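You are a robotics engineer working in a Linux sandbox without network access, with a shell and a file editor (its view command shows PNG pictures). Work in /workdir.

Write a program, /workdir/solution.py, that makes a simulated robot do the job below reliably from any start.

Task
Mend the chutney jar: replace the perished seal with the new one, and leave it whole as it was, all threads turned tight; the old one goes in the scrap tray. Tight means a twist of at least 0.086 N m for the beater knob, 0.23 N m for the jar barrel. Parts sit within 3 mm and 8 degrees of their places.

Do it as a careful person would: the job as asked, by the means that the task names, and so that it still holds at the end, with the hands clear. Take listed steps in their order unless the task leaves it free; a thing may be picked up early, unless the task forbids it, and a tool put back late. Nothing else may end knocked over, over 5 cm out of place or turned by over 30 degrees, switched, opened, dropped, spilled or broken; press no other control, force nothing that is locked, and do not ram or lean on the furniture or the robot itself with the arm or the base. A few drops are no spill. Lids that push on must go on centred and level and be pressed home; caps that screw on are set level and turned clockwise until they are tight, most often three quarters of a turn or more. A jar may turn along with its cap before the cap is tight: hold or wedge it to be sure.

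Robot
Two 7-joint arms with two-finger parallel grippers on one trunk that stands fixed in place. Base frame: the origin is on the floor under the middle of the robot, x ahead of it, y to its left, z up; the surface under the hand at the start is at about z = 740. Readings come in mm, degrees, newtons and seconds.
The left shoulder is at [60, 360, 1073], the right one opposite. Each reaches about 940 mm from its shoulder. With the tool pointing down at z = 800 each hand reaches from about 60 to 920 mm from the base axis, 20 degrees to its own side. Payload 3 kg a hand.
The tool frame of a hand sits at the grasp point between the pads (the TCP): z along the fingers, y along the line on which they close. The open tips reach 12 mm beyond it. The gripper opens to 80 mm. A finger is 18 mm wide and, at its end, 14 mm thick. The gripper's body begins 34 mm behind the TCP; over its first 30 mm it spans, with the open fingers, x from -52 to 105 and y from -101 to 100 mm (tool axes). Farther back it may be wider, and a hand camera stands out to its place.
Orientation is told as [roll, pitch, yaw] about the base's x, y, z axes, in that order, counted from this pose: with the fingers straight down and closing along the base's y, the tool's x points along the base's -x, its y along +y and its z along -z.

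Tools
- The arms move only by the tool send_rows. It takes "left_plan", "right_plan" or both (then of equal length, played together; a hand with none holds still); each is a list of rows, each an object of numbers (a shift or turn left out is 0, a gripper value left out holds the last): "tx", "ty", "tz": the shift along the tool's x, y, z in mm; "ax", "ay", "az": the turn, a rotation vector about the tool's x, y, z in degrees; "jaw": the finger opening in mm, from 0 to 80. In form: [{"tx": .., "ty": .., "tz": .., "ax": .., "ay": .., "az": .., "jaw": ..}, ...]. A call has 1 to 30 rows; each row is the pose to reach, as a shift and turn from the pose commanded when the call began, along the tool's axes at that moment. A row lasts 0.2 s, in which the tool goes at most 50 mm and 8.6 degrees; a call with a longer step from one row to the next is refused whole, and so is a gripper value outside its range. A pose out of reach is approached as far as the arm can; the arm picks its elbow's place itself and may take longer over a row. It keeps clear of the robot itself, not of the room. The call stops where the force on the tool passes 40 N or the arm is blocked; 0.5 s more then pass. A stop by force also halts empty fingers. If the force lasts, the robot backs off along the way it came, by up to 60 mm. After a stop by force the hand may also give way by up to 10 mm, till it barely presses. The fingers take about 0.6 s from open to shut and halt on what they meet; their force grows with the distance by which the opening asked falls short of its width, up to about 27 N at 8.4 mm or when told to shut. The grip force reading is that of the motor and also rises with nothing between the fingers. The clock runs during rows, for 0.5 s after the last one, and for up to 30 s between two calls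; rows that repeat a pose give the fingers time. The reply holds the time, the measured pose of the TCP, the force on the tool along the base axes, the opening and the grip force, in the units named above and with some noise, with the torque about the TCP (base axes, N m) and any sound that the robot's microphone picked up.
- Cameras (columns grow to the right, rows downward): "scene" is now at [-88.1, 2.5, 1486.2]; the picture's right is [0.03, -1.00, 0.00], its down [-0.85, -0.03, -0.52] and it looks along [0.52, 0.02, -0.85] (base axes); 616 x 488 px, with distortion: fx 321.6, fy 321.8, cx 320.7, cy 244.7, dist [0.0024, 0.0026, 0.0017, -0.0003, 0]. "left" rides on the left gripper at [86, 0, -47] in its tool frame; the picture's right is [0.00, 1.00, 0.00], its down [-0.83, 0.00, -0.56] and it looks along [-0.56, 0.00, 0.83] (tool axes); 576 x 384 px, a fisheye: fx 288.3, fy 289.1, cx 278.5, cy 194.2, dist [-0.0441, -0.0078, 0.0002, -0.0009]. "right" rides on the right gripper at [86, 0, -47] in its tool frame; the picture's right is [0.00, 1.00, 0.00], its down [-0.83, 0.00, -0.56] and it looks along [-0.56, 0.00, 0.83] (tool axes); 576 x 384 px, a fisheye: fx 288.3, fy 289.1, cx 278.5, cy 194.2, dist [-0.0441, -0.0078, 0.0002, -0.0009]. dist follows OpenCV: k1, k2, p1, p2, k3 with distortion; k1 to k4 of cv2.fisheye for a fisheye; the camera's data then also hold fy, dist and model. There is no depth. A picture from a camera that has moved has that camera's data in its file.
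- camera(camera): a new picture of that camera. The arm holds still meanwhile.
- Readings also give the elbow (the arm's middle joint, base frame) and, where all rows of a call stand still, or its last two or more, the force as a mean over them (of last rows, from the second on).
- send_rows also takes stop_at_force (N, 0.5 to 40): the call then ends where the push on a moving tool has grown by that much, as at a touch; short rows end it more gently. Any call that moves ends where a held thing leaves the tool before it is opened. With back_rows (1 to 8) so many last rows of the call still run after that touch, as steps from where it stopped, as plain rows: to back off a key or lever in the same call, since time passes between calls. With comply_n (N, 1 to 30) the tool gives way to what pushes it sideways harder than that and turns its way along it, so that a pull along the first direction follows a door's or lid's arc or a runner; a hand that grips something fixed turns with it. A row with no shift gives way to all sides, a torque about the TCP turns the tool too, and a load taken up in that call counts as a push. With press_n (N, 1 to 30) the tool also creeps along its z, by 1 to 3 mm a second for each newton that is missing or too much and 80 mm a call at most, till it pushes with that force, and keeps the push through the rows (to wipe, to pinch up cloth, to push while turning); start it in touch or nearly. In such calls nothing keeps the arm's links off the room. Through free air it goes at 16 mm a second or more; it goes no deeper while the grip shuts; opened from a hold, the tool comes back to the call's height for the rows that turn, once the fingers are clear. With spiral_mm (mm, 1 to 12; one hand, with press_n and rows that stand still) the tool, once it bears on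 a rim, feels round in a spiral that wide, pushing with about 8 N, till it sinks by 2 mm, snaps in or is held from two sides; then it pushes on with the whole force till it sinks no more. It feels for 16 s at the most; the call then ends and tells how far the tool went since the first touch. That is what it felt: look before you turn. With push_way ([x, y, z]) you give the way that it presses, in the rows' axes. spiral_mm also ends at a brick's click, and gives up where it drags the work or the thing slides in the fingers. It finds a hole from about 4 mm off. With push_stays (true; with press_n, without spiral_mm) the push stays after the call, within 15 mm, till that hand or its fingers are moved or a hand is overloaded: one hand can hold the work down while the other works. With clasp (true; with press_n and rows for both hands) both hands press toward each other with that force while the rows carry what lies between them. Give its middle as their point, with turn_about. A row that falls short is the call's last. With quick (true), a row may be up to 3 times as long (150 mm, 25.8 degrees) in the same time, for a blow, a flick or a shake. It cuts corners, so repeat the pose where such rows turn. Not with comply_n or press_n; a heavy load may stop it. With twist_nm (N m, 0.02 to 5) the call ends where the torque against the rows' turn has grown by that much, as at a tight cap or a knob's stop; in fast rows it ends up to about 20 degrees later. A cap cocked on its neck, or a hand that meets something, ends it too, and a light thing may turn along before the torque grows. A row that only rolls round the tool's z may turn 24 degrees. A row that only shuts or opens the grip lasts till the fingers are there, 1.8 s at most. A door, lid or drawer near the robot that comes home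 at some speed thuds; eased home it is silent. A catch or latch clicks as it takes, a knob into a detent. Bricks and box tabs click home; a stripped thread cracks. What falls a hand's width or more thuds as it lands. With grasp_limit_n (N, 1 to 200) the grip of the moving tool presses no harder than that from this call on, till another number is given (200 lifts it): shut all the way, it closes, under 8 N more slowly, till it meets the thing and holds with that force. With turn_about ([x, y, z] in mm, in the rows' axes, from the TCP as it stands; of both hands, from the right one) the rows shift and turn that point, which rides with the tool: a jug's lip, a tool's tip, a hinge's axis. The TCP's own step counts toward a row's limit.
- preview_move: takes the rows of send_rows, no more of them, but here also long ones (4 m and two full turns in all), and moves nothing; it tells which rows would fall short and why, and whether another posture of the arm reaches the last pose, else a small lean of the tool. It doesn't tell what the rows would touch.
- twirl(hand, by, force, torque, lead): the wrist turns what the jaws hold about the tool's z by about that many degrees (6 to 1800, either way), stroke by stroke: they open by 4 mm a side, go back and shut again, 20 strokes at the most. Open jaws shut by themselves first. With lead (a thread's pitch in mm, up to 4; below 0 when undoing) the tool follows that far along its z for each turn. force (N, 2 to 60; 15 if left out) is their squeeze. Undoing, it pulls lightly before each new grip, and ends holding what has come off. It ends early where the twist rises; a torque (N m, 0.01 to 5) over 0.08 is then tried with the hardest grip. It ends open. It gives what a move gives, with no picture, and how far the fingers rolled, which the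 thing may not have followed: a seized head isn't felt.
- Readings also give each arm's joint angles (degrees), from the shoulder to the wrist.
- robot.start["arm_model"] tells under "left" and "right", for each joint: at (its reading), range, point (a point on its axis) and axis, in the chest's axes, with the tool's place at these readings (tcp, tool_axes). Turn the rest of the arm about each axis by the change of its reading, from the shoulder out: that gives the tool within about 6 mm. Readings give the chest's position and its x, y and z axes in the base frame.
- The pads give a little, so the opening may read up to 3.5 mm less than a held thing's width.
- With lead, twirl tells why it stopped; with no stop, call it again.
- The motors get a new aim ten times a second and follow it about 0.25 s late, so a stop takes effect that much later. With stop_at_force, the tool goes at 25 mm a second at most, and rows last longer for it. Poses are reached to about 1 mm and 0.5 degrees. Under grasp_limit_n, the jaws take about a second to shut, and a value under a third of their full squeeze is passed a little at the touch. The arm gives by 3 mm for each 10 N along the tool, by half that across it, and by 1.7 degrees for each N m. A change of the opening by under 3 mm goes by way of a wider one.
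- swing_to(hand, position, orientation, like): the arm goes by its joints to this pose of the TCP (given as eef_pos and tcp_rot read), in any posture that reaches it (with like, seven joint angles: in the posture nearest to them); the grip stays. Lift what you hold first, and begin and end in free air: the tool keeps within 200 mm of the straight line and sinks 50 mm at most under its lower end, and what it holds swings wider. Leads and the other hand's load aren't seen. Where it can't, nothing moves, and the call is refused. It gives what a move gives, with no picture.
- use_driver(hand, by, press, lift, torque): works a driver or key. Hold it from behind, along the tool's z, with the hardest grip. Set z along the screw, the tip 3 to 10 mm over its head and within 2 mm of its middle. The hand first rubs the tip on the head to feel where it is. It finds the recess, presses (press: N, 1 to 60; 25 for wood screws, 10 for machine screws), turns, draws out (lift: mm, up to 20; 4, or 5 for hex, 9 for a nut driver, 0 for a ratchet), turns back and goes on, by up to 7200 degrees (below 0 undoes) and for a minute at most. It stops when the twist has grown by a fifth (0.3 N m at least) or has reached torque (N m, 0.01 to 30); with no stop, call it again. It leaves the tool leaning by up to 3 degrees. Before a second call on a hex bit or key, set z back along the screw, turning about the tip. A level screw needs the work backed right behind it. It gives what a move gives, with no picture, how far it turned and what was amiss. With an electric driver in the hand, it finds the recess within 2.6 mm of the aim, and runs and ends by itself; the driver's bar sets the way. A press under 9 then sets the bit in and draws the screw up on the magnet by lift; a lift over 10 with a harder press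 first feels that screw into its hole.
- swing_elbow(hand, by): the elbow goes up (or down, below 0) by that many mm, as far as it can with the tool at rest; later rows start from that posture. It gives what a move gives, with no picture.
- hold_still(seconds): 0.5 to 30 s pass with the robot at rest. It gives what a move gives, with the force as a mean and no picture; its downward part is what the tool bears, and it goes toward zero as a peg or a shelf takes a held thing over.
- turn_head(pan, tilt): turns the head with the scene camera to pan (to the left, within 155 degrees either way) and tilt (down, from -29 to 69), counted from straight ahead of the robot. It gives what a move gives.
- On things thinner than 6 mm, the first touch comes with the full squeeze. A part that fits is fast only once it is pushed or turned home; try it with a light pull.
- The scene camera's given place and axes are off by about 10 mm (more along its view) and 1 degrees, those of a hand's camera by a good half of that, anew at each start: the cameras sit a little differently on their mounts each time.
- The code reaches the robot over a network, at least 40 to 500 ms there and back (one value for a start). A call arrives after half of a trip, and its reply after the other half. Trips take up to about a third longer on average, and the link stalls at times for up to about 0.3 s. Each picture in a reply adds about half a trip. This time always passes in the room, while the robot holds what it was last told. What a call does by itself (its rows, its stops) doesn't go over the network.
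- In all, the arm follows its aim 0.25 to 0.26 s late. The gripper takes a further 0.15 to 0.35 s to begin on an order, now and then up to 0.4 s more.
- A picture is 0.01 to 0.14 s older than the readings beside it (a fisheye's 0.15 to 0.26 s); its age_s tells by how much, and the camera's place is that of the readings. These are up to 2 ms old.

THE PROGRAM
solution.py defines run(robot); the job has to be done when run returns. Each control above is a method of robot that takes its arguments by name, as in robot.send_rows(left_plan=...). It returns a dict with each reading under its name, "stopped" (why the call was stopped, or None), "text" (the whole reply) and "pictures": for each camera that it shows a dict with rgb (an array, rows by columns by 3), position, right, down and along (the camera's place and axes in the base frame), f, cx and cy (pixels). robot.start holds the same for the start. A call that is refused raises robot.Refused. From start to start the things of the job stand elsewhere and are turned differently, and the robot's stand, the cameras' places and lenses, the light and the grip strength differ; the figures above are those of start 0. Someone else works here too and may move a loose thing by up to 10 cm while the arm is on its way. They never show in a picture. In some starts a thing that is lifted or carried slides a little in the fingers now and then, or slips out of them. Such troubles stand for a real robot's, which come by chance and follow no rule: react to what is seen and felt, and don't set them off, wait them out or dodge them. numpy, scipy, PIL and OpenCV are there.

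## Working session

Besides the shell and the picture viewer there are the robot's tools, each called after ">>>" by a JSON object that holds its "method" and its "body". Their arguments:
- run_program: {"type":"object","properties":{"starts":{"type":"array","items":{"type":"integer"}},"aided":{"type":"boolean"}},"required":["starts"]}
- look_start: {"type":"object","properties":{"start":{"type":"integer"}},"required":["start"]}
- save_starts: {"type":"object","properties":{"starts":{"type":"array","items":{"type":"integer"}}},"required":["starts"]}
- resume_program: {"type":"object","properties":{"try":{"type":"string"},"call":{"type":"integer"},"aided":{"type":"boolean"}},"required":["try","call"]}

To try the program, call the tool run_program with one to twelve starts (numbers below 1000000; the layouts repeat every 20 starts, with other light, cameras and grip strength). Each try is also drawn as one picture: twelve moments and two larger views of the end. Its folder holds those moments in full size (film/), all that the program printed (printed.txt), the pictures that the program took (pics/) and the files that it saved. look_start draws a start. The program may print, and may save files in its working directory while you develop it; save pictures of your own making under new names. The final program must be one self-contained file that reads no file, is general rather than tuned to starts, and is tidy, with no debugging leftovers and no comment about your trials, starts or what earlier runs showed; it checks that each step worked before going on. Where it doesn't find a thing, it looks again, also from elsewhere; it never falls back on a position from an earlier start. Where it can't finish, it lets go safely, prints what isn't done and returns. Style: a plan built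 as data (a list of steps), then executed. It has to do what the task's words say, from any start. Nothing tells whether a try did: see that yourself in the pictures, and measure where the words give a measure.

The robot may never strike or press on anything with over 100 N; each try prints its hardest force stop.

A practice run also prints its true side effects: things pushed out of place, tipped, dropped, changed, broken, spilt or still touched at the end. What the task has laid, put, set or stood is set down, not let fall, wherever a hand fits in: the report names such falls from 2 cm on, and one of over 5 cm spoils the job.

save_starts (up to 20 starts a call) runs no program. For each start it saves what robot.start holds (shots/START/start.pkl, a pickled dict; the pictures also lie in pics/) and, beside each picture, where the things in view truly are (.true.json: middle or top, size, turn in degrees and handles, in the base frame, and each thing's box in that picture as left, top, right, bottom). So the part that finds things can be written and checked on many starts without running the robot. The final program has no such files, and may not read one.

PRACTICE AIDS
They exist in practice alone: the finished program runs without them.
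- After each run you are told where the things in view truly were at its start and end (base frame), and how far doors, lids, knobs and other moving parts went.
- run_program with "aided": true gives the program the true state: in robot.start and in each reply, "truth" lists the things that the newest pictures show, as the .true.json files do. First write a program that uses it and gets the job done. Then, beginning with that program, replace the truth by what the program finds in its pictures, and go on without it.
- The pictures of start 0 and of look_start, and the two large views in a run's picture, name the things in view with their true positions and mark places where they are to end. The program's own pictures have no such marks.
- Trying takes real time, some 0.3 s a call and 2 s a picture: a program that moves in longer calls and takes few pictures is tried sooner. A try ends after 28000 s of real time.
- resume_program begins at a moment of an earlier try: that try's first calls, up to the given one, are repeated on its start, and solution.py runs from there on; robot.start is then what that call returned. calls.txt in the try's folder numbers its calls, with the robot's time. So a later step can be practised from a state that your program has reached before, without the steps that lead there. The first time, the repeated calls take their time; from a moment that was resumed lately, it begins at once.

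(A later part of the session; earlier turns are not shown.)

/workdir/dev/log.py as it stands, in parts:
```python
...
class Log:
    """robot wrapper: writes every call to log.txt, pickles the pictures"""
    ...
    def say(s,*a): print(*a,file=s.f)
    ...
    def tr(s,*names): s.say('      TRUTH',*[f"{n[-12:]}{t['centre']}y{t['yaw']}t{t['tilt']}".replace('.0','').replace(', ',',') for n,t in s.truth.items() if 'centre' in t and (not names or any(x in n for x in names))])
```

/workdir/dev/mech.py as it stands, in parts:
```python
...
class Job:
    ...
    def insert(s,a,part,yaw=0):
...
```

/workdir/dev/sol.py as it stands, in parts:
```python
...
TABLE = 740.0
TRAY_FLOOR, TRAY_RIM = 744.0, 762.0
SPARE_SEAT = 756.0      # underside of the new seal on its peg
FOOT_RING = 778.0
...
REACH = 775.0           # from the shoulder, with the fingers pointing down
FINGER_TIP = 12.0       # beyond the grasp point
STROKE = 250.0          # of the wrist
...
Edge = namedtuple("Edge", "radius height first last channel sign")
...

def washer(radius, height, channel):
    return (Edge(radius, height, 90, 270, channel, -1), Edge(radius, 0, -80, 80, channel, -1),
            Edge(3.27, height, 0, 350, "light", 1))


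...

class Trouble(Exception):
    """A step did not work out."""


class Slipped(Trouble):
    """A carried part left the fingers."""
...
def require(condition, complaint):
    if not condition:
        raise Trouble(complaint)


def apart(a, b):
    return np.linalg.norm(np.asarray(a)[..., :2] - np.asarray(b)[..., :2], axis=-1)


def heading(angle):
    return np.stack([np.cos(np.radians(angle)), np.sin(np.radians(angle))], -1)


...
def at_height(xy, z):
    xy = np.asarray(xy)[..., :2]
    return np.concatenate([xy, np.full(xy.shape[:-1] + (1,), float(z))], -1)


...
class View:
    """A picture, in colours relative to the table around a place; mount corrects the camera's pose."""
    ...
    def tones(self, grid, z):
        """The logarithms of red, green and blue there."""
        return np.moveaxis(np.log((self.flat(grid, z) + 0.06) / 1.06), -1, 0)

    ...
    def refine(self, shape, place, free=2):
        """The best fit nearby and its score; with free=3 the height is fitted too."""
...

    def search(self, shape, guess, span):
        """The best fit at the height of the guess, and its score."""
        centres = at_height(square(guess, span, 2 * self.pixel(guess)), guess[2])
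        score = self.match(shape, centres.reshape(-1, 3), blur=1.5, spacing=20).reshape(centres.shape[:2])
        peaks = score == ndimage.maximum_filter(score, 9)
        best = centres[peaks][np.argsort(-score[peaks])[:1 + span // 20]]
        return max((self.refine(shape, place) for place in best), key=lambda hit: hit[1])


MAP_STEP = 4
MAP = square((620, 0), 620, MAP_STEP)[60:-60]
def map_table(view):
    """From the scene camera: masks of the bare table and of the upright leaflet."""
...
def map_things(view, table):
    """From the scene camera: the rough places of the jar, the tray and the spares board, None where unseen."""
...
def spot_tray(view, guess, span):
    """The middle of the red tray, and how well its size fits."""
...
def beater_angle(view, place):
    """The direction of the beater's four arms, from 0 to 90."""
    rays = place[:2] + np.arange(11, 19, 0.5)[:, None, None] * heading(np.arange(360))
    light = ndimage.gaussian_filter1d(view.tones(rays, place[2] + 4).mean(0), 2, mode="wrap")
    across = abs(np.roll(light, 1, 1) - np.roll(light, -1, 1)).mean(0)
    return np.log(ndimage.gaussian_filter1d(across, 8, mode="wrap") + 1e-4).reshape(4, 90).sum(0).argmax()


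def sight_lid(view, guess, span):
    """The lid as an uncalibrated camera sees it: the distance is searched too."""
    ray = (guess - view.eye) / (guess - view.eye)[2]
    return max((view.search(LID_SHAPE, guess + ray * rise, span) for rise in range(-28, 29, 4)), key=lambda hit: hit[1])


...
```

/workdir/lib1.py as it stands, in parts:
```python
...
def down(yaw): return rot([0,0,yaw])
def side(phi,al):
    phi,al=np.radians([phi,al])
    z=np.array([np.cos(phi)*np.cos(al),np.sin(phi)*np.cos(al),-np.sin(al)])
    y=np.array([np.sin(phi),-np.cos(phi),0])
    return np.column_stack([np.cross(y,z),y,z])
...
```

```bash
cd /workdir; python3 - <<'E'
s=open('dev/sol.py').read()
a=s.index('def washer('); b=s.index('class Trouble')
s=s[:a]+'''def washer(radius, height, far, near):
    return Edge(radius, height, 90, 270, *far), Edge(radius, 0, -80, 80, *near), Edge(3.27, height, 0, 350, "light", 1)


LID_RING = Edge(29.1, 11.5, -135, 135, "blue", 1)
LID_SHAPE = LID_RING, Edge(35.2, 9.2, -135, 135, "blue", -1)
BARREL_SHAPE = Edge(34.0, 88, 0, 355, "light", -1), Edge(32.3, 88, 0, 355, "light", 1)
NEAR_RIM_SHAPE = Edge(34.0, 88, -95, 95, "light", -1), Edge(32.3, 88, -95, 95, "light", 1)
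KNOB_SHAPE = (Edge(10.1, 15.7, 90, 270, "light", 1), Edge(8.3, 0, -45, 45, "light", 1),
              Edge(11, 6.7, 55, 90, "light", 1), Edge(11, 6.7, -90, -55, "light", 1))
BEATER_SHAPE = Edge(8.7, 8, 0, 355, "light", -1), Edge(3.27, 8, 0, 350, "light", 1)
BRASS_SHAPE = washer(11.2, 6, ("warm", -1), ("warm", -1))
NYLON_SHAPE = Edge(13.3, 6, 0, 355, "light", -1), Edge(3.27, 6, 0, 350, "light", 1)
NEW_SHAPE = washer(9.5, 9, ("red", -1), ("red", -1))
OLD_SHAPE = washer(9.5, 9, ("warm", -1), ("light", 1))
SCRAPPED_SHAPE = washer(9.5, 9, ("red", 1), ("red", 1))
FOOT_SHAPE = (Edge(30.0, 1.6, -75, 75, "blue", 1),
              Edge(29.7, 8, 85, 125, "blue", 1), Edge(29.7, 8, -125, -85, "blue", 1),
              Edge(35.5, -1, 60, 115, "blue", -1), Edge(35.5, -1, -115, -60, "blue", -1))

# lead: mm a turn; strokes: to come off; snug: the twist that ends the running down;
# tight: the twist aimed for, in steps of creep degrees; enough: the least that is accepted.
Thread = namedtuple("Thread", "lead strokes snug tight creep enough")

# Heights of the underside: seat in the whole jar, rest when only set on, rim when it has missed its way in.
# grip: height of the grasp point over the underside; width: the opening that a good hold reads;
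# tint: the logarithms of red over green and of green over blue, relative to the table.
Part = namedtuple("Part", "name seat rest rim height radius grip width shape tint thread", defaults=[None, None])
GREY = 0.1, 0.0
LID = Part("lid", 859, 860.5, 866, 39, 35, 33, 20.8, LID_SHAPE)
BARREL = Part("barrel", 778, 784, 788, 88, 34, 72, 67.2, BARREL_SHAPE, None, Thread(4, 3, 0.17, 0.42, 2, 0.30))
KNOB = Part("knob", 817, 823.4, 827, 18, 11, 19, 21.8, KNOB_SHAPE, GREY, Thread(1, 10, 0.09, 0.16, 4, 0.11))
BEATER = Part("beater", 809, 809, 827, 12, 20, 13, 21.3, BEATER_SHAPE, GREY)
BRASS = Part("thrust washer", 803, 803, 827, 6, 12, 13, 22.3, BRASS_SHAPE, (0.31, 0.93))
NYLON = Part("nylon washer", 797, 797, 827, 6, 14, 13, 26.5, NYLON_SHAPE, GREY)
OLD = Part("perished seal", 788, 788, 827, 9, 10, 13, 18.7, OLD_SHAPE, GREY)
NEW = Part("new seal", 788, 788, 827, 9, 10, 13, 18.7, NEW_SHAPE, (0.81, 0.62))


'''+s[b:]
s=s.replace('''    def search(self, shape, guess, span):
        """The best fit at the height of the guess, and its score."""''','''    def tinted(self, place, height, tint):
        r, g, b = np.median(self.tones(place[:2] + 6.2 * heading([range(0, 360, 15)]), place[2] + height), (1, 2))
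        return apart((r - g, g - b), tint) < 0.35

    def search(self, shape, guess, span, tint=None):
        """The best fit at the height of the guess, and its score."""''')
s=s.replace('''        return max((self.refine(shape, place) for place in best), key=lambda hit: hit[1])
''','''        hits = [self.refine(shape, place) for place in best if tint is None or self.tinted(place, shape[0].height, tint)]
        return max(hits, key=lambda hit: hit[1], default=(guess, 0))
''')
s=s.rstrip('\n')+'''


# ---------------------------------------------------------------- moving

def tool_axes(pose):
    return Rotation.from_euler("xyz", pose[3:], degrees=True).as_matrix() * [-1, 1, -1]


def opening(part):
    return min(80, 2 * part.radius + 14) if part is not LID else 44


class Arm:
    """One arm.  Poses are x, y, z, roll, pitch, yaw; rows count from the commanded one, which aim tracks."""

    def __init__(self, robot, hand):
        self.robot, self.hand, self.reply = robot, hand, robot.start
        self.side = 1 if hand == "left" else -1
        self.shoulder = np.array([60.0, 360.0 * self.side])
        self.home = np.array([430.0, 380.0 * self.side, 1080, 0, 0, 0])
        self.mount, self.holds = np.zeros(6), None
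        self.aim = np.r_[self.read("eef_pos"), self.read("tcp_rot")]

    def read(self, name):
        return np.array(self.reply[f"{self.hand}_{name}"], float)

    @property
    def pose(self):
        pose = np.r_[self.read("eef_pos"), self.read("tcp_rot")]
        pose[5] += 360 * round((self.aim[5] - pose[5]) / 360)
        return pose

    @property
    def width(self):
        return float(self.read("gripper_width"))

    @property
    def mid_yaw(self):
        """The yaw at which the last joint is in the middle of its range."""
        return self.aim[5] - self.side * (45 + self.read("joint angles")[6])

    def span(self, xy):
        return apart(xy, self.shoulder)

    def reaches(self, xy):
        return self.span(xy) <= REACH

    def within_reach(self, xy):
        return self.shoulder + (xy[:2] - self.shoulder) * min(1, REACH / self.span(xy))

    def line(self, goal, count, hold=0, jaw=None, **options):
        """Move straight to a pose in so many rows; tells whether it got there."""
        start = self.aim
        poses = [start + (goal - start) * min(i / count, 1) for i in range(1, count + hold + 1)]
        for first in range(0, len(poses), 30):
            chunk, axes, rows = poses[first:first + 30], tool_axes(self.aim), []
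            for pose in chunk:
                turn = Rotation.from_matrix(axes.T @ tool_axes(pose)).as_rotvec(degrees=True)
                row = dict(zip(("tx", "ty", "tz", "ax", "ay", "az"), map(float, [*(pose - self.aim)[:3] @ axes, *turn])))
                rows.append(row if jaw is None else {**row, "jaw": float(jaw)})
            self.reply = self.robot.send_rows(**{f"{self.hand}_plan": rows}, **options)
            self.aim, stopped = chunk[-1], self.reply["stopped"] or ""
            short = bool(stopped) or "out of reach" in self.reply["text"]
            if row := re.search(r"row (\\d+)", stopped):
                self.aim = chunk[min(int(row[1]), len(chunk)) - 1]
            if "row's line" in stopped:
                way = (goal - start) / (np.linalg.norm(goal - start) + 1e-9)
                self.aim = start + way * (way @ (self.pose - start))
            elif short:
                self.aim = self.pose
            if self.holds and self.width < self.holds.width / 2:
                part, self.holds = self.holds, None
                raise Slipped(self, part)
            if short:
                return False
        return True

    def go(self, xy=None, z=None, yaw=None, step=40, turn=24, **options):
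        """Move by so many mm and degrees a row at most; a yaw also points the fingers straight down."""
        goal = self.aim.copy()
        if xy is not None:
            goal[:2] = xy[:2]
        if z is not None:
            goal[2] = z
        if yaw is not None:
            goal[3:] = 0, 0, yaw
        way, angle = np.linalg.norm((goal - self.aim).reshape(2, 3), axis=1)
        count = int(np.ceil(max(1, way / step, angle / (turn if angle > 30 else min(turn, 8)))))
        if angle > 8 * count:
            options["quick"] = True
        return self.line(goal, count, **options)

    def move(self, *where, **options):
        if not self.go(*where, **options):
            raise Trouble(f"the {self.hand} hand did not get through: {self.reply['stopped'] or 'out of reach'}")

    def settle(self, xy=None, z=None, **options):
        """Ease into a place, then take out what the readings show to be off."""
        self.move(xy, z, step=4, **options)
        goal = self.aim
        for _ in range(3):
            miss = self.pose - goal
            if abs(miss).max() < 0.45:
                break
            self.aim = goal + 0.7 * miss
            self.line(goal, 1, hold=1)

    def touch(self, lowest, force=2.5, step=1):
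        """Lower the hand until something bears it; gives the height reached."""
        self.go(z=lowest, step=step, stop_at_force=force)
        return self.pose[2]

    def jaw(self, width):
        if width:
            self.holds = None
        self.line(self.aim, 1, jaw=width)
        return self.width

    def borne(self):
        """The weight that hangs on the hand."""
        self.line(self.aim, 5)
        return -self.read("mean force")[2]

    def twist(self, readings):
        twists = [self.read("wrist_torque")[2]]
        while len(twists) < readings:
            self.line(self.aim, 1)
            twists.append(self.read("wrist_torque")[2])
        return np.mean(twists)

    def swing(self, pose, like):
        self.reply = self.robot.swing_to(hand=self.hand, position=pose[:3].tolist(), orientation=pose[3:].tolist(), like=like)
        self.aim = pose
        if self.reply["stopped"]:
            self.aim = self.pose
            raise Trouble(f"the {self.hand} arm did not get through: {self.reply['stopped']}")

    def withdraw(self):
        if abs(self.aim[4]) > 20:
            self.go(self.aim[:3] - 80 * tool_axes(self.aim)[:, 2], self.aim[2] + 10, step=20)
            self.go(z=self.aim[2] + 70)
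            self.swing(self.home, [0, 0, 0, 120, 0, 60, 0])
        elif abs(self.aim - self.home).max() > 5:
            self.go(z=max(self.aim[2], 980))
            self.go(self.home, self.home[2], 0, jaw=80)

    def look(self):
        return View(self.robot.camera(camera=self.hand)["pictures"][self.hand], self.aim, self.mount)


# ---------------------------------------------------------------- the job

class Job:
    """What is known of the bench, and the steps of the plan.  A step that failed can be run again."""

    def __init__(self, robot):
        self.robot = robot
        self.left, self.right = Arm(robot, "left"), Arm(robot, "right")
        self.arms = [self.right, self.left]     # the first does the work at the jar
        self.table = self.leaflet = self.jar = self.tray = self.board = self.beater_yaw = None
        self.loose = {}                         # the parts that lie about, with the middles of their undersides
        self.on_jar = {LID, BARREL, KNOB, BEATER, BRASS, NYLON, OLD}

    # ---- getting about

    def use(self, arm):
        for other in self.arms:
            if other is not arm:
                other.withdraw()
        return arm

    def level(self, arm):
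        """The height at which the hand and its load pass over everything."""
        top = max([835] + [part.rest + part.height for part in self.on_jar & {LID, BARREL}])
        return top + 12 + (arm.holds.grip if arm.holds else FINGER_TIP)

    def travel(self, arm, xy, yaw, z=0, **options):
        if apart(arm.aim, xy) > 12 or abs(arm.aim[5] - yaw) > 15:
            if arm.aim[2] < self.level(arm) - 1:
                arm.move(z=self.level(arm), step=25)
            arm.move(xy, max(z, self.level(arm)), yaw, step=25 if arm.holds else 40, **options)

    def obstacles(self, but):
        """Upright cylinders: middle, radius and top."""
        things = [(self.jar, 64, 768), (self.jar, 25, 835), (self.tray, 60, TRAY_RIM), (self.board, 55, 762)]
        things += [(place, part.radius, place[2] + part.height) for part, place in self.loose.items() if part is not but]
        return things + [(point, 10, 1000) for point in MAP[self.leaflet & ~ndimage.binary_erosion(self.leaflet)][::3]]

    def free_yaw(self, arm, part, place, yaws=None):
        """A yaw at which the fingers and the gripper's body clear what stands around a place."""
        def room(yaw):
            gaps = [15]
            for middle, radius, top in self.obstacles(part):
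                x, y = abs(heading([yaw, yaw + 90]) @ (middle[:2] - place[:2]) + (26.5, 0) * np.array(top > z + 28))
                if top > z + 28:
                    gaps.append(np.hypot(max(x - 78.5, 0), max(y - 101, 0)) - radius)
                elif top > z - FINGER_TIP and apart(middle, place) > radius:
                    gaps.append(np.hypot(max(x - 9, 0), max(y - opening(part) / 2 - 18, 0)) - radius)
            return min(gaps)

        z = place[2] + part.grip
        yaws = yaws or [-arm.side * angle for angle in (0, 30, -25, 60, 90, 120, 150)]
        return max(yaws, key=room)

    def free_spot(self, part, arms):
        """A place on the bare table for a part, near the jar and with room for the hand."""
        def gap(mask):
            return ndimage.distance_transform_edt(~mask) * MAP_STEP if mask.any() else np.full(mask.shape, 999.0)

        tall = part is BARREL
        wants = [(gap(~self.table), part.radius + 20, part.radius + 45), (gap(self.leaflet), 120, 170),
                 (gap(~ndimage.binary_fill_holes(self.table)), part.radius + 30, 100),
                 (apart(MAP, self.jar), 120 + part.radius, 280 if tall else 0)]
        wants += [(apart(MAP, place), 90 + part.radius, 180 if tall else 0) for place in (self.tray, self.board)]
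        for other, place in self.loose.items():
            least = 120 if BARREL in (part, other) else 35 + part.radius + other.radius
            wants.append((apart(MAP, place), least, 200 if BARREL in (part, other) else least + 20))
        for arm in arms:
            wants += [(REACH - arm.span(MAP), 10, 75), (arm.span(MAP), 330, 400)]
        cost = apart(MAP, self.jar) + sum(np.where(room < least, 1e6, 0) + 3 * (wanted - room).clip(0)
                                          for room, least, wanted in wants)
        cost += 3 * (abs(MAP[..., 1]) - 350).clip(0)
        require(cost.min() < 1e6, f"there is no room for the {part.name}")
        return at_height(MAP.reshape(-1, 2)[cost.argmin()], TABLE)

    # ---- finding things

    def find(self, arm, name, spot, guess, height, yaw_at):
        """Look from over a thing until it is seen to stay put; gives its place and the last view.

        spot(view, guess, span) gives a place or None.  A place beyond this arm's reach is given at once.
        """
        for _ in range(8):
            self.travel(arm, arm.within_reach(guess), yaw_at(guess), height)
            arm.move(arm.within_reach(guess), height, step=15, hold=2)
            view = arm.look()
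            place = spot(view, guess, 8)
            if place is None:
                place = spot(view, guess, 100)
            if place is None:
                place = self.look_around(arm, name, spot, guess)
            elif apart(place, guess) < 2 or arm.span(place) > REACH + 25:
                return place, view
            guess = place
        raise Trouble(f"the {name} does not stay put")

    def look_around(self, arm, name, spot, guess):
        """Search from higher up and from several sides."""
        for shift, yaw in ((0, 0), (0, 90), (0, 160), *((120 * heading(angle), 0) for angle in (90, 180, 270, 0))):
            xy = arm.within_reach(guess[:2] + shift)
            arm.move(z=max(self.level(arm), 890))
            if self.leaflet.any() and apart(MAP[self.leaflet], xy).min() < 110:
                continue
            arm.move(xy, yaw=-arm.side * yaw, hold=2, jaw=None if arm.holds else 80)
            place = spot(arm.look(), at_height(xy, guess[2]), 130)
            if place is not None:
                return place
        raise Trouble(f"the {name} is nowhere to be seen")

    @staticmethod
    def spotter(shape, least, tint=None):
        def spot(view, guess, span):
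            place, score = view.search(shape, guess, span, tint)
            return place if score > least else None
        return spot

    def find_jar(self, arm, yaw=0):
        """Measure the jar's axis on what is uppermost; gives the view."""
        if LID in self.on_jar:
            shape, base, height = LID_SHAPE, LID.seat, 935
        elif BARREL in self.on_jar:
            shape, base, height = NEAR_RIM_SHAPE if arm.holds else BARREL_SHAPE, BARREL.seat, 925
        else:
            shape, base, height = FOOT_SHAPE, FOOT_RING, self.level(arm) + 5
        place, view = self.find(arm, "jar", self.spotter(shape, 0.42), at_height(self.jar, base), height, lambda _: yaw)
        self.jar = place[:2]
        return view

    def find_part(self, arm, part):
        place = self.loose[part]
        self.loose[part], view = self.find(arm, part.name, self.spotter(part.shape, 0.6, part.tint), place,
                                           place[2] + part.height + 55, lambda at: self.free_yaw(arm, part, at))
        return view

    def find_tray(self, arm):
        def spot(view, guess, span):
            place, score = spot_tray(view, guess, span)
            if score > 0.7:
                return guess if apart(place, guess) < 5 else place

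        self.tray, _ = self.find(arm, "scrap tray", spot, self.tray, 875, lambda _: 0)

    # ---- handling parts

    def grasp(self, arm, part, place, yaw=None):
        """Close on a part whose underside is at a place; tells whether the fingers are on it."""
        self.travel(arm, place, arm.aim[5] if yaw is None else yaw)
        if arm.width < opening(part) - 3 or arm.width > opening(part) + 3:
            arm.jaw(opening(part))
        arm.move(place, max(arm.aim[2], place[2] + part.height + 22), yaw)
        arm.settle(place, place[2] + part.grip, stop_at_force=5)
        return abs(arm.jaw(0) - part.width) < 2

    def grasp_on_jar(self, arm, part, height):
        yaw = self.beater_yaw if part is BEATER else None
        for lift in (0, 0.7):
            if self.grasp(arm, part, at_height(self.jar, height + lift), yaw):
                return True
            arm.jaw(opening(part))
        return False

    def raise_off_jar(self, arm, part):
        arm.holds = part
        self.on_jar.discard(part)
        arm.move(z=max(arm.aim[2] + 4, part.rim + part.grip + 4), step=4, stop_at_force=8)

    def set_down(self, arm, place):
        part = arm.holds
        self.travel(arm, place, self.free_yaw(arm, part, place))
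        arm.move(place, place[2] + part.grip + 12, step=15)
        low = place[2] + part.grip - 6
        if arm.touch(low) > low + 8:
            arm.touch(low)
        require(arm.pose[2] > low + 1, f"nothing bears the {part.name}")
        self.loose[part] = at_height(arm.pose, place[2])
        arm.jaw(opening(part))
        arm.move(z=place[2] + part.height + 30, step=15)

    def park(self, arm, users=()):
        self.set_down(arm, self.free_spot(arm.holds, {arm, *users}))

    def fetch(self, part, goal, users):
        """Pick a loose part up, if need be handing it over by way of the table; gives the arm that holds it."""
        users = [arm for arm in users if arm.reaches(goal)] or [min(users, key=lambda arm: arm.span(goal))]
        for _ in range(5):
            nearest = min(self.arms, key=lambda arm: arm.span(self.loose[part]))
            arm = self.use(next((arm for arm in users if arm.reaches(self.loose[part])), nearest))
            view, place = self.find_part(arm, part), self.loose[part]
            if not arm.reaches(place) and arm is not min(self.arms, key=lambda arm: arm.span(place)):
                continue
            yaw = self.free_yaw(arm, part, place, self.between_arms(arm, view, place)) if part is BEATER else None
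            require(self.grasp(arm, part, place, yaw), f"the fingers missed the {part.name}")
            arm.holds = part
            del self.loose[part]
            arm.move(z=arm.aim[2] + 12, step=4, stop_at_force=8)
            if arm in users:
                return arm
            self.park(arm, users[:1])
        raise Trouble(f"the {part.name} is out of reach")

    @staticmethod
    def between_arms(arm, view, place):
        """The yaws that put the fingers between the beater's arms."""
        yaw = (arm.side * (beater_angle(view, place) + 45) + 60) % 90 - 60
        return [arm.side * yaw, arm.side * (yaw - 90)]

    def offer(self, arm, part):
        """Feel a held part into its place on the jar, trying around the axis where it lands on the rim."""
        around = [radius * heading(angle + 30 * (radius > 1)) for radius in (0.9, 1.8) for angle in (0, 180, 60, 240, 120, 300)]
        above, inside = part.rim + part.grip + 2.5, part.rim + part.grip - 2.2
        arm.move(self.jar, above + 12, step=6, stop_at_force=4)
        for shift in [0, *around]:
            arm.settle(self.jar + shift, above, stop_at_force=3)
            if arm.touch(inside - 1, step=0.7) < inside:
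                return
            arm.move(z=above, step=2)
        raise Trouble(f"the {part.name} does not go into its place")

    def bring(self, part, yaw_for):
        """Set a part on the jar and keep hold of it; gives the arm and the height of the part's underside."""
        if part in self.loose:
            arm = self.fetch(part, self.jar, self.arms if part is NEW else self.arms[:1])
            self.travel(arm, self.jar, 0)
            self.find_jar(arm, yaw_for(arm))
            arm.move(yaw=yaw_for(arm))
            self.offer(arm, part)
        else:
            arm = self.use(self.arms[0])
            self.find_jar(arm)
            require(self.grasp_on_jar(arm, part, part.rest), f"the {part.name} is not on the jar")
        if arm.pose[2] > part.rest + part.grip + 7:
            arm.touch(part.rest + part.grip + 4, force=5, step=3)
        height = arm.touch(part.rest + part.grip - 7) - part.grip
        arm.holds = None
        self.on_jar.add(part)
        return arm, height

    def release(self, arm, part):
        arm.jaw(opening(part))
        arm.move(z=self.level(arm), step=15)

    def regrip(self, arm, part, height, yaw):
        arm.jaw(opening(part))
        arm.move(self.jar, height + part.grip, yaw)
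        arm.settle()
        require(abs(arm.jaw(0) - part.width) < 2.5, f"the fingers missed the {part.name}")

    def tighten(self, arm, part):
        """Turn on in small steps until the twist stands; gives the highest twist."""
        thread, best = part.thread, 0
        for count in range(14):
            arm.go(yaw=arm.aim[5] - thread.creep, hold=1)
            twist = arm.twist(1)
            best = max(best, arm.twist(4) if twist > 0.8 * thread.tight else twist - 0.03)
            if best > thread.tight or count >= 4 and best < thread.snug / 3 or abs(arm.aim[5] - arm.mid_yaw) > 150:
                break
        return best

    # ---- the steps

    def survey(self):
        """Map the bench with the scene camera."""
        for arm in self.arms:
            arm.withdraw()
        for pan in (None, 0, 20, -20):
            if pan is not None:
                self.robot.turn_head(pan=pan, tilt=48)
            view = View(self.robot.camera(camera="scene")["pictures"]["scene"], (640, 0))
            self.table, self.leaflet = map_table(view)
            jar, tray, board = map_things(view, self.table)
            if all(place is not None for place in (jar, tray, board)):
                break
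        else:
            raise Trouble("the jar, the tray and the spares board are not all in view")
        self.jar, self.tray, self.board = jar, at_height(tray, TRAY_FLOOR), board
        self.loose[NEW] = at_height(board, SPARE_SEAT)
        if self.right.span(jar) > max(750, self.left.span(jar)):
            self.arms = [self.left, self.right]

    def calibrate(self):
        """Learn from the lid how each hand's camera sits, and by how much the map is off."""
        mapped = self.jar
        for arm in self.arms[::-1]:
            self.use(arm).move(arm.within_reach(self.jar), 1000, 0, jaw=80, hold=3)
            for yaw in (0, 60, -40):
                arm.move(yaw=-arm.side * yaw, hold=2)
                lid, score = sight_lid(arm.look(), at_height(self.jar, LID.seat), 60 if yaw == 0 else 120)
                if score > 0.5:
                    break
            require(score > 0.5, "the jar is nowhere to be seen")
            self.jar, arm.mount, views = lid[:2], np.zeros(6), []
            for z, yaw in ((1000, 0), (925, 50), (925, -40), (925, -130)):
                arm.move(arm.within_reach(lid), z, arm.side * yaw, step=20, hold=3)
                views.append(arm.look())
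            mount, lid, misfit = fit_mount(views, at_height(lid, LID.seat))
            require(misfit < 60, f"the {arm.hand} camera's views of the lid disagree")
            self.jar, arm.mount = lid[:2], mount
        shift = (self.jar - mapped).clip(-40, 40)
        self.board, self.tray[:2], self.loose[NEW][:2] = self.board + shift, self.tray[:2] + shift, self.board + shift
        self.table, self.leaflet = (ndimage.shift(mask, shift / MAP_STEP, order=0) for mask in (self.table, self.leaflet))

    def pull_off(self, part):
        """Pull the lid off while the other hand holds the barrel from the side."""
        if part in self.loose:
            return
        arm, helper = self.arms
        self.find_jar(self.use(arm))
        way = self.jar - helper.shoulder
        bearing = -helper.side * min(abs(np.degrees(np.arctan2(way[1], way[0]))) + 32, 70 if helper is self.left else 85)
        hold = np.r_[self.jar, 811, 0, 82, bearing + 180]
        back = np.r_[-tool_axes(hold)[:, 2], 0, 0, 0]
        arm.move(yaw=bearing + 180 * helper.side, jaw=opening(part))
        helper.swing(hold + 100 * back + (0, 0, 70, 0, 0, 0), [-15, 55, 42, 110, 105, 45, 10])
        for distance, step in ((80, 30), (10, 5)):
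            helper.move(hold + distance * back, (hold + distance * back)[2], step=step, stop_at_force=8)
        require(abs(helper.jaw(0) - BARREL.width) < 4, "the fingers missed the barrel")
        require(self.grasp_on_jar(arm, part, part.seat), "the fingers missed the lid")
        arm.move(z=arm.aim[2] + 12, step=2)
        require(abs(arm.width - part.width) < 2 and arm.borne() < 2, "the lid did not come off")
        self.raise_off_jar(arm, part)
        arm.move(z=self.level(arm) + 5, step=10)
        helper.jaw(80)
        helper.withdraw()
        self.park(arm)

    def unscrew(self, part):
        """Undo a thread until only the part's own weight hangs on the hand, and park the part."""
        if part in self.loose:
            return
        arm, thread, height = self.use(self.arms[0]), part.thread, part.seat
        self.find_jar(arm)
        first = arm.mid_yaw - STROKE / 2
        require(self.grasp(arm, part, at_height(self.jar, height), first), f"the fingers missed the {part.name}")
        for stroke in range(1, 2 * thread.strokes + 1):
            height = min(height + thread.lead * STROKE / 360, part.rest + 0.5)
            arm.move(yaw=first + 8)
            arm.move(z=height + part.grip, yaw=first + STROKE)
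            if stroke >= thread.strokes:
                arm.move(z=height + part.grip + 4, step=2)
                if arm.borne() < (2.3 if part is BARREL else 1):
                    self.raise_off_jar(arm, part)
                    return self.park(arm)
                arm.move(z=height + part.grip, step=2)
            self.regrip(arm, part, height, first)
        raise Trouble(f"the {part.name} does not come off its thread")

    def draw_off(self, part):
        """Draw a part off the spindle; gives the arm that holds it."""
        arm = self.use(self.arms[0])
        view = self.find_jar(arm)
        if part is BEATER:
            self.beater_yaw = self.between_arms(arm, view, at_height(self.jar, part.seat))[0]
        require(self.grasp_on_jar(arm, part, part.seat), f"the fingers missed the {part.name}")
        self.raise_off_jar(arm, part)
        return arm

    def lift_off(self, part):
        if part not in self.loose:
            self.park(self.draw_off(part))

    def scrap(self, part):
        """Lay the perished seal in the scrap tray."""
        if part in self.on_jar:
            arm = self.draw_off(part)
            if not arm.reaches(self.tray):
                self.park(arm, self.arms)
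        if part in self.loose and apart(self.loose[part], self.tray) > 40:
            arm = self.fetch(part, self.tray, self.arms)
        if part not in self.loose:
            self.find_tray(arm)
            self.set_down(arm, self.tray)
        arm = self.use(next(arm for arm in self.arms if arm.span(self.tray) < REACH + 25))
        self.loose[part], _ = self.find(arm, part.name, self.spotter(SCRAPPED_SHAPE, 0.5), at_height(self.loose[part], TRAY_FLOOR),
                                        TRAY_FLOOR + 65, lambda at: self.free_yaw(arm, part, at))

    def slide_on(self, part):
        """Put a part on the spindle and feel that it lies at its height."""
        arm, height = self.bring(part, lambda arm: self.beater_yaw if part is BEATER else 0)
        if abs(height - part.seat) > 1.5:
            arm.touch(part.seat + part.grip - 2, force=6)
            arm.jaw(opening(part))
            arm.move(z=arm.aim[2] + 5)
            require(self.grasp_on_jar(arm, part, part.seat), f"the {part.name} does not lie in its place")
        self.release(arm, part)

    def screw_on(self, part):
        """Run a part down its thread, tighten it and feel that its top is at its height."""
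        arm, height = self.bring(part, lambda arm: arm.mid_yaw + STROKE / 2)
        thread, first = part.thread, arm.mid_yaw + STROKE / 2
        height, advance = min(height, part.rest), thread.lead * STROKE / 360
        if abs(arm.aim[5] - first) > 20:
            self.regrip(arm, part, height, first)
        for _ in range(2 * thread.strokes):
            gentle = height - 2 * advance < part.seat
            if not arm.go(z=arm.aim[2] - advance - 0.3, yaw=first - STROKE, turn=12 if gentle else 24, twist_nm=thread.snug):
                if self.tighten(arm, part) > thread.enough:
                    break
            height = max(part.seat, height - advance * (first - arm.aim[5]) / STROKE)
            self.regrip(arm, part, height, first)
        else:
            raise Trouble(f"the {part.name} does not get tight")
        self.release(arm, part)
        top = part.seat + part.height + FINGER_TIP
        arm.move(self.jar + (part is BARREL) * 33 * heading(arm.aim[5] + 90), top + 10, jaw=0, step=8, hold=2)
        felt = arm.touch(top - 4)
        arm.move(z=self.level(arm), step=15)
        require(abs(felt - top) < 2, f"the {part.name} is tight {felt - top:.0f} mm off its seat")

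    def press_on(self, part):
        """Press the lid home and see that it sits level at its height."""
        arm, _ = self.bring(part, lambda arm: 0)
        arm.touch(part.seat + part.grip - 9, force=18)
        self.release(arm, part)
        arm.move(self.jar, 935, hold=3)
        place, score = arm.look().refine(LID_SHAPE, at_height(self.jar, part.seat), 3)
        require(score > 0.6 and abs(place[2] - part.seat) < 1.2 and apart(place, self.jar) < 2.5, "the lid is not home")

    def clear_off(self):
        for arm in self.arms:
            arm.withdraw()

    # ---- troubles

    def recover(self, trouble):
        """Empty the hands and bring what is known up to date."""
        for arm in self.arms:
            if arm.holds:
                arm.move(z=max(arm.aim[2], self.level(arm)), step=8)
            else:
                arm.jaw(80 if abs(arm.aim[4]) > 20 or arm.width > 60 else max(arm.width, 44))
        for arm in self.arms:
            if abs(arm.aim[4]) > 20:
                arm.withdraw()
        for arm in self.arms:
            if arm.holds:
                self.park(arm)
        if isinstance(trouble, Slipped):
            self.look_for(trouble.arm, trouble.part)

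    def look_for(self, arm, part):
        """Learn where a part went that slipped out of the hand."""
        fell_from = at_height(arm.pose, TABLE)
        self.loose[part] = fell_from
        if apart(fell_from, self.jar) < 10:
            self.find_jar(arm)
            if self.grasp_on_jar(arm, part, part.rest):
                del self.loose[part]
                self.on_jar.add(part)
                return self.release(arm, part)
        self.find_part(arm, part)


PLAN = [
    (Job.survey,),
    (Job.calibrate,),
    (Job.pull_off, LID),
    (Job.unscrew, BARREL),
    (Job.unscrew, KNOB),
    (Job.lift_off, BEATER),
    (Job.lift_off, BRASS),
    (Job.lift_off, NYLON),
    (Job.scrap, OLD),
    (Job.slide_on, NEW),
    (Job.slide_on, NYLON),
    (Job.slide_on, BRASS),
    (Job.slide_on, BEATER),
    (Job.screw_on, KNOB),
    (Job.screw_on, BARREL),
    (Job.press_on, LID),
    (Job.clear_off,),
]
ATTEMPTS = 5


def describe(step):
    return " ".join([step[0].__name__.replace("_", " "), *(f"the {part.name}" for part in step[1:])])


def attempt(job, action, *arguments):
    """Run an action; where it fails, leave the hands empty and tell so."""
    for _ in range(ATTEMPTS):
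        try:
            action(job, *arguments)
            return action is not Job.recover
        except (Trouble, job.robot.Refused) as trouble:
            print(f"  {trouble}")
            action, arguments = Job.recover, [trouble]
    return False


def run(robot):
    job = Job(robot)
    for index, step in enumerate(PLAN):
        print(describe(step))
        if not any(attempt(job, *step) for _ in range(ATTEMPTS)):
            print("Not done:", ", ".join(map(describe, PLAN[index:-1])))
            attempt(job, Job.clear_off)
            return
    print("The jar is mended.")
'''
open('dev/sol.py','w').write(s)
E
cat > dev/launch.py <<'E'
import sys,time,traceback,os,functools
sys.path.insert(0,'/workdir/dev')
import numpy as np
import sol
from log import Log
np.set_printoptions(precision=2,suppress=True)
EXTRA=os.path.exists('/workdir/dev/EXTRA')
def hook(robot):
    sol.print=lambda *a:(robot.say('>>>',*a),robot.tr(),brief.append(' '.join(map(str,a))))
    J=sol.Job; init=J.__init__
    def __init__(s,r): init(s,r); robot.job=s
    J.__init__=__init__
    def wrap(cls,name,after):
        f=getattr(cls,name)
        @functools.wraps(f)
        def g(s,*a,**k):
            if name=='find': robot.tag=a[1].split()[-1] if 'washer' not in a[1] and 'seal' not in a[1] else a[1].split()[0]; robot.tag+='_held' if a[0].holds else ''
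            r=f(s,*a,**k); after(s,a,r); return r
        setattr(cls,name,g)
    def found(s,a,r):
        robot.say('   FOUND',a[1],r[0]); arm=a[0]
        if EXTRA and not arm.holds and a[1]!='scrap tray' and (a[1]!='jar' or len(s.on_jar) in (7,6,5,1)):
            y,z=arm.aim[5],arm.aim[2]; m=arm.mid_yaw
            for yy in (m+90,m-90):
                arm.go(z=max(z,840),yaw=yy); arm.go(z=z,hold=3); robot.tag='opp_'+a[1].split()[0]+str(len(s.on_jar)); arm.look()
            arm.go(z=max(z,840),yaw=y); arm.go(z=z)
    wrap(J,'find',found)
    wrap(J,'tighten',lambda s,a,r:(robot.say('   TWIST',r),brief.append(f'  twist {r:.2f}')))
    wrap(J,'offer',lambda s,a,r:robot.say('   OFFERED',a[1].name,a[0].aim[:2]-s.jar))
    wrap(J,'free_spot',lambda s,a,r:robot.say('   SPOT',a[0].name,r))
    wrap(J,'calibrate',lambda s,a,r:robot.say('   CAL',[(x.hand,x.mount) for x in s.arms],s.jar,s.tray,s.board))
    se=sol.View.search
    def search(v,shape,guess,span,tint=None):
        r=se(v,shape,guess,span,tint)
        if v.mount.any(): robot.say('   search',span,r[0],round(float(r[1]),2))
        return r
    sol.View.search=search
    fm=sol.fit_mount
    def fit_mount(*a): r=fm(*a); robot.say('   fit',*r); return r
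    sol.fit_mount=fit_mount
brief=[]
def run(robot,main=None):
    t0=time.time(); robot=Log(robot); hook(robot)
    try: (main or sol.run)(robot)
    except Exception: print(traceback.format_exc()[-900:]); robot.say(traceback.format_exc())
    out=[]
    for i,b in enumerate(brief):
        if b.startswith(' ') or i==len(brief)-1: out.append(b.strip()[:110])
    print('|'.join(out)[-900:],'; real min',round((time.time()-t0)/60))
E
cat > solution.py <<'E'
import sys
sys.path.insert(0,'/workdir/dev')
from launch import run
E
touch dev/EXTRA; python3 -c "
import sys; sys.path.insert(0,'dev'); import sol; print(len(sol.PLAN))"; python3 -m pyflakes dev/sol.py 2>&1 | head
```

```text
17
python3.13: No module named pyflakes
```

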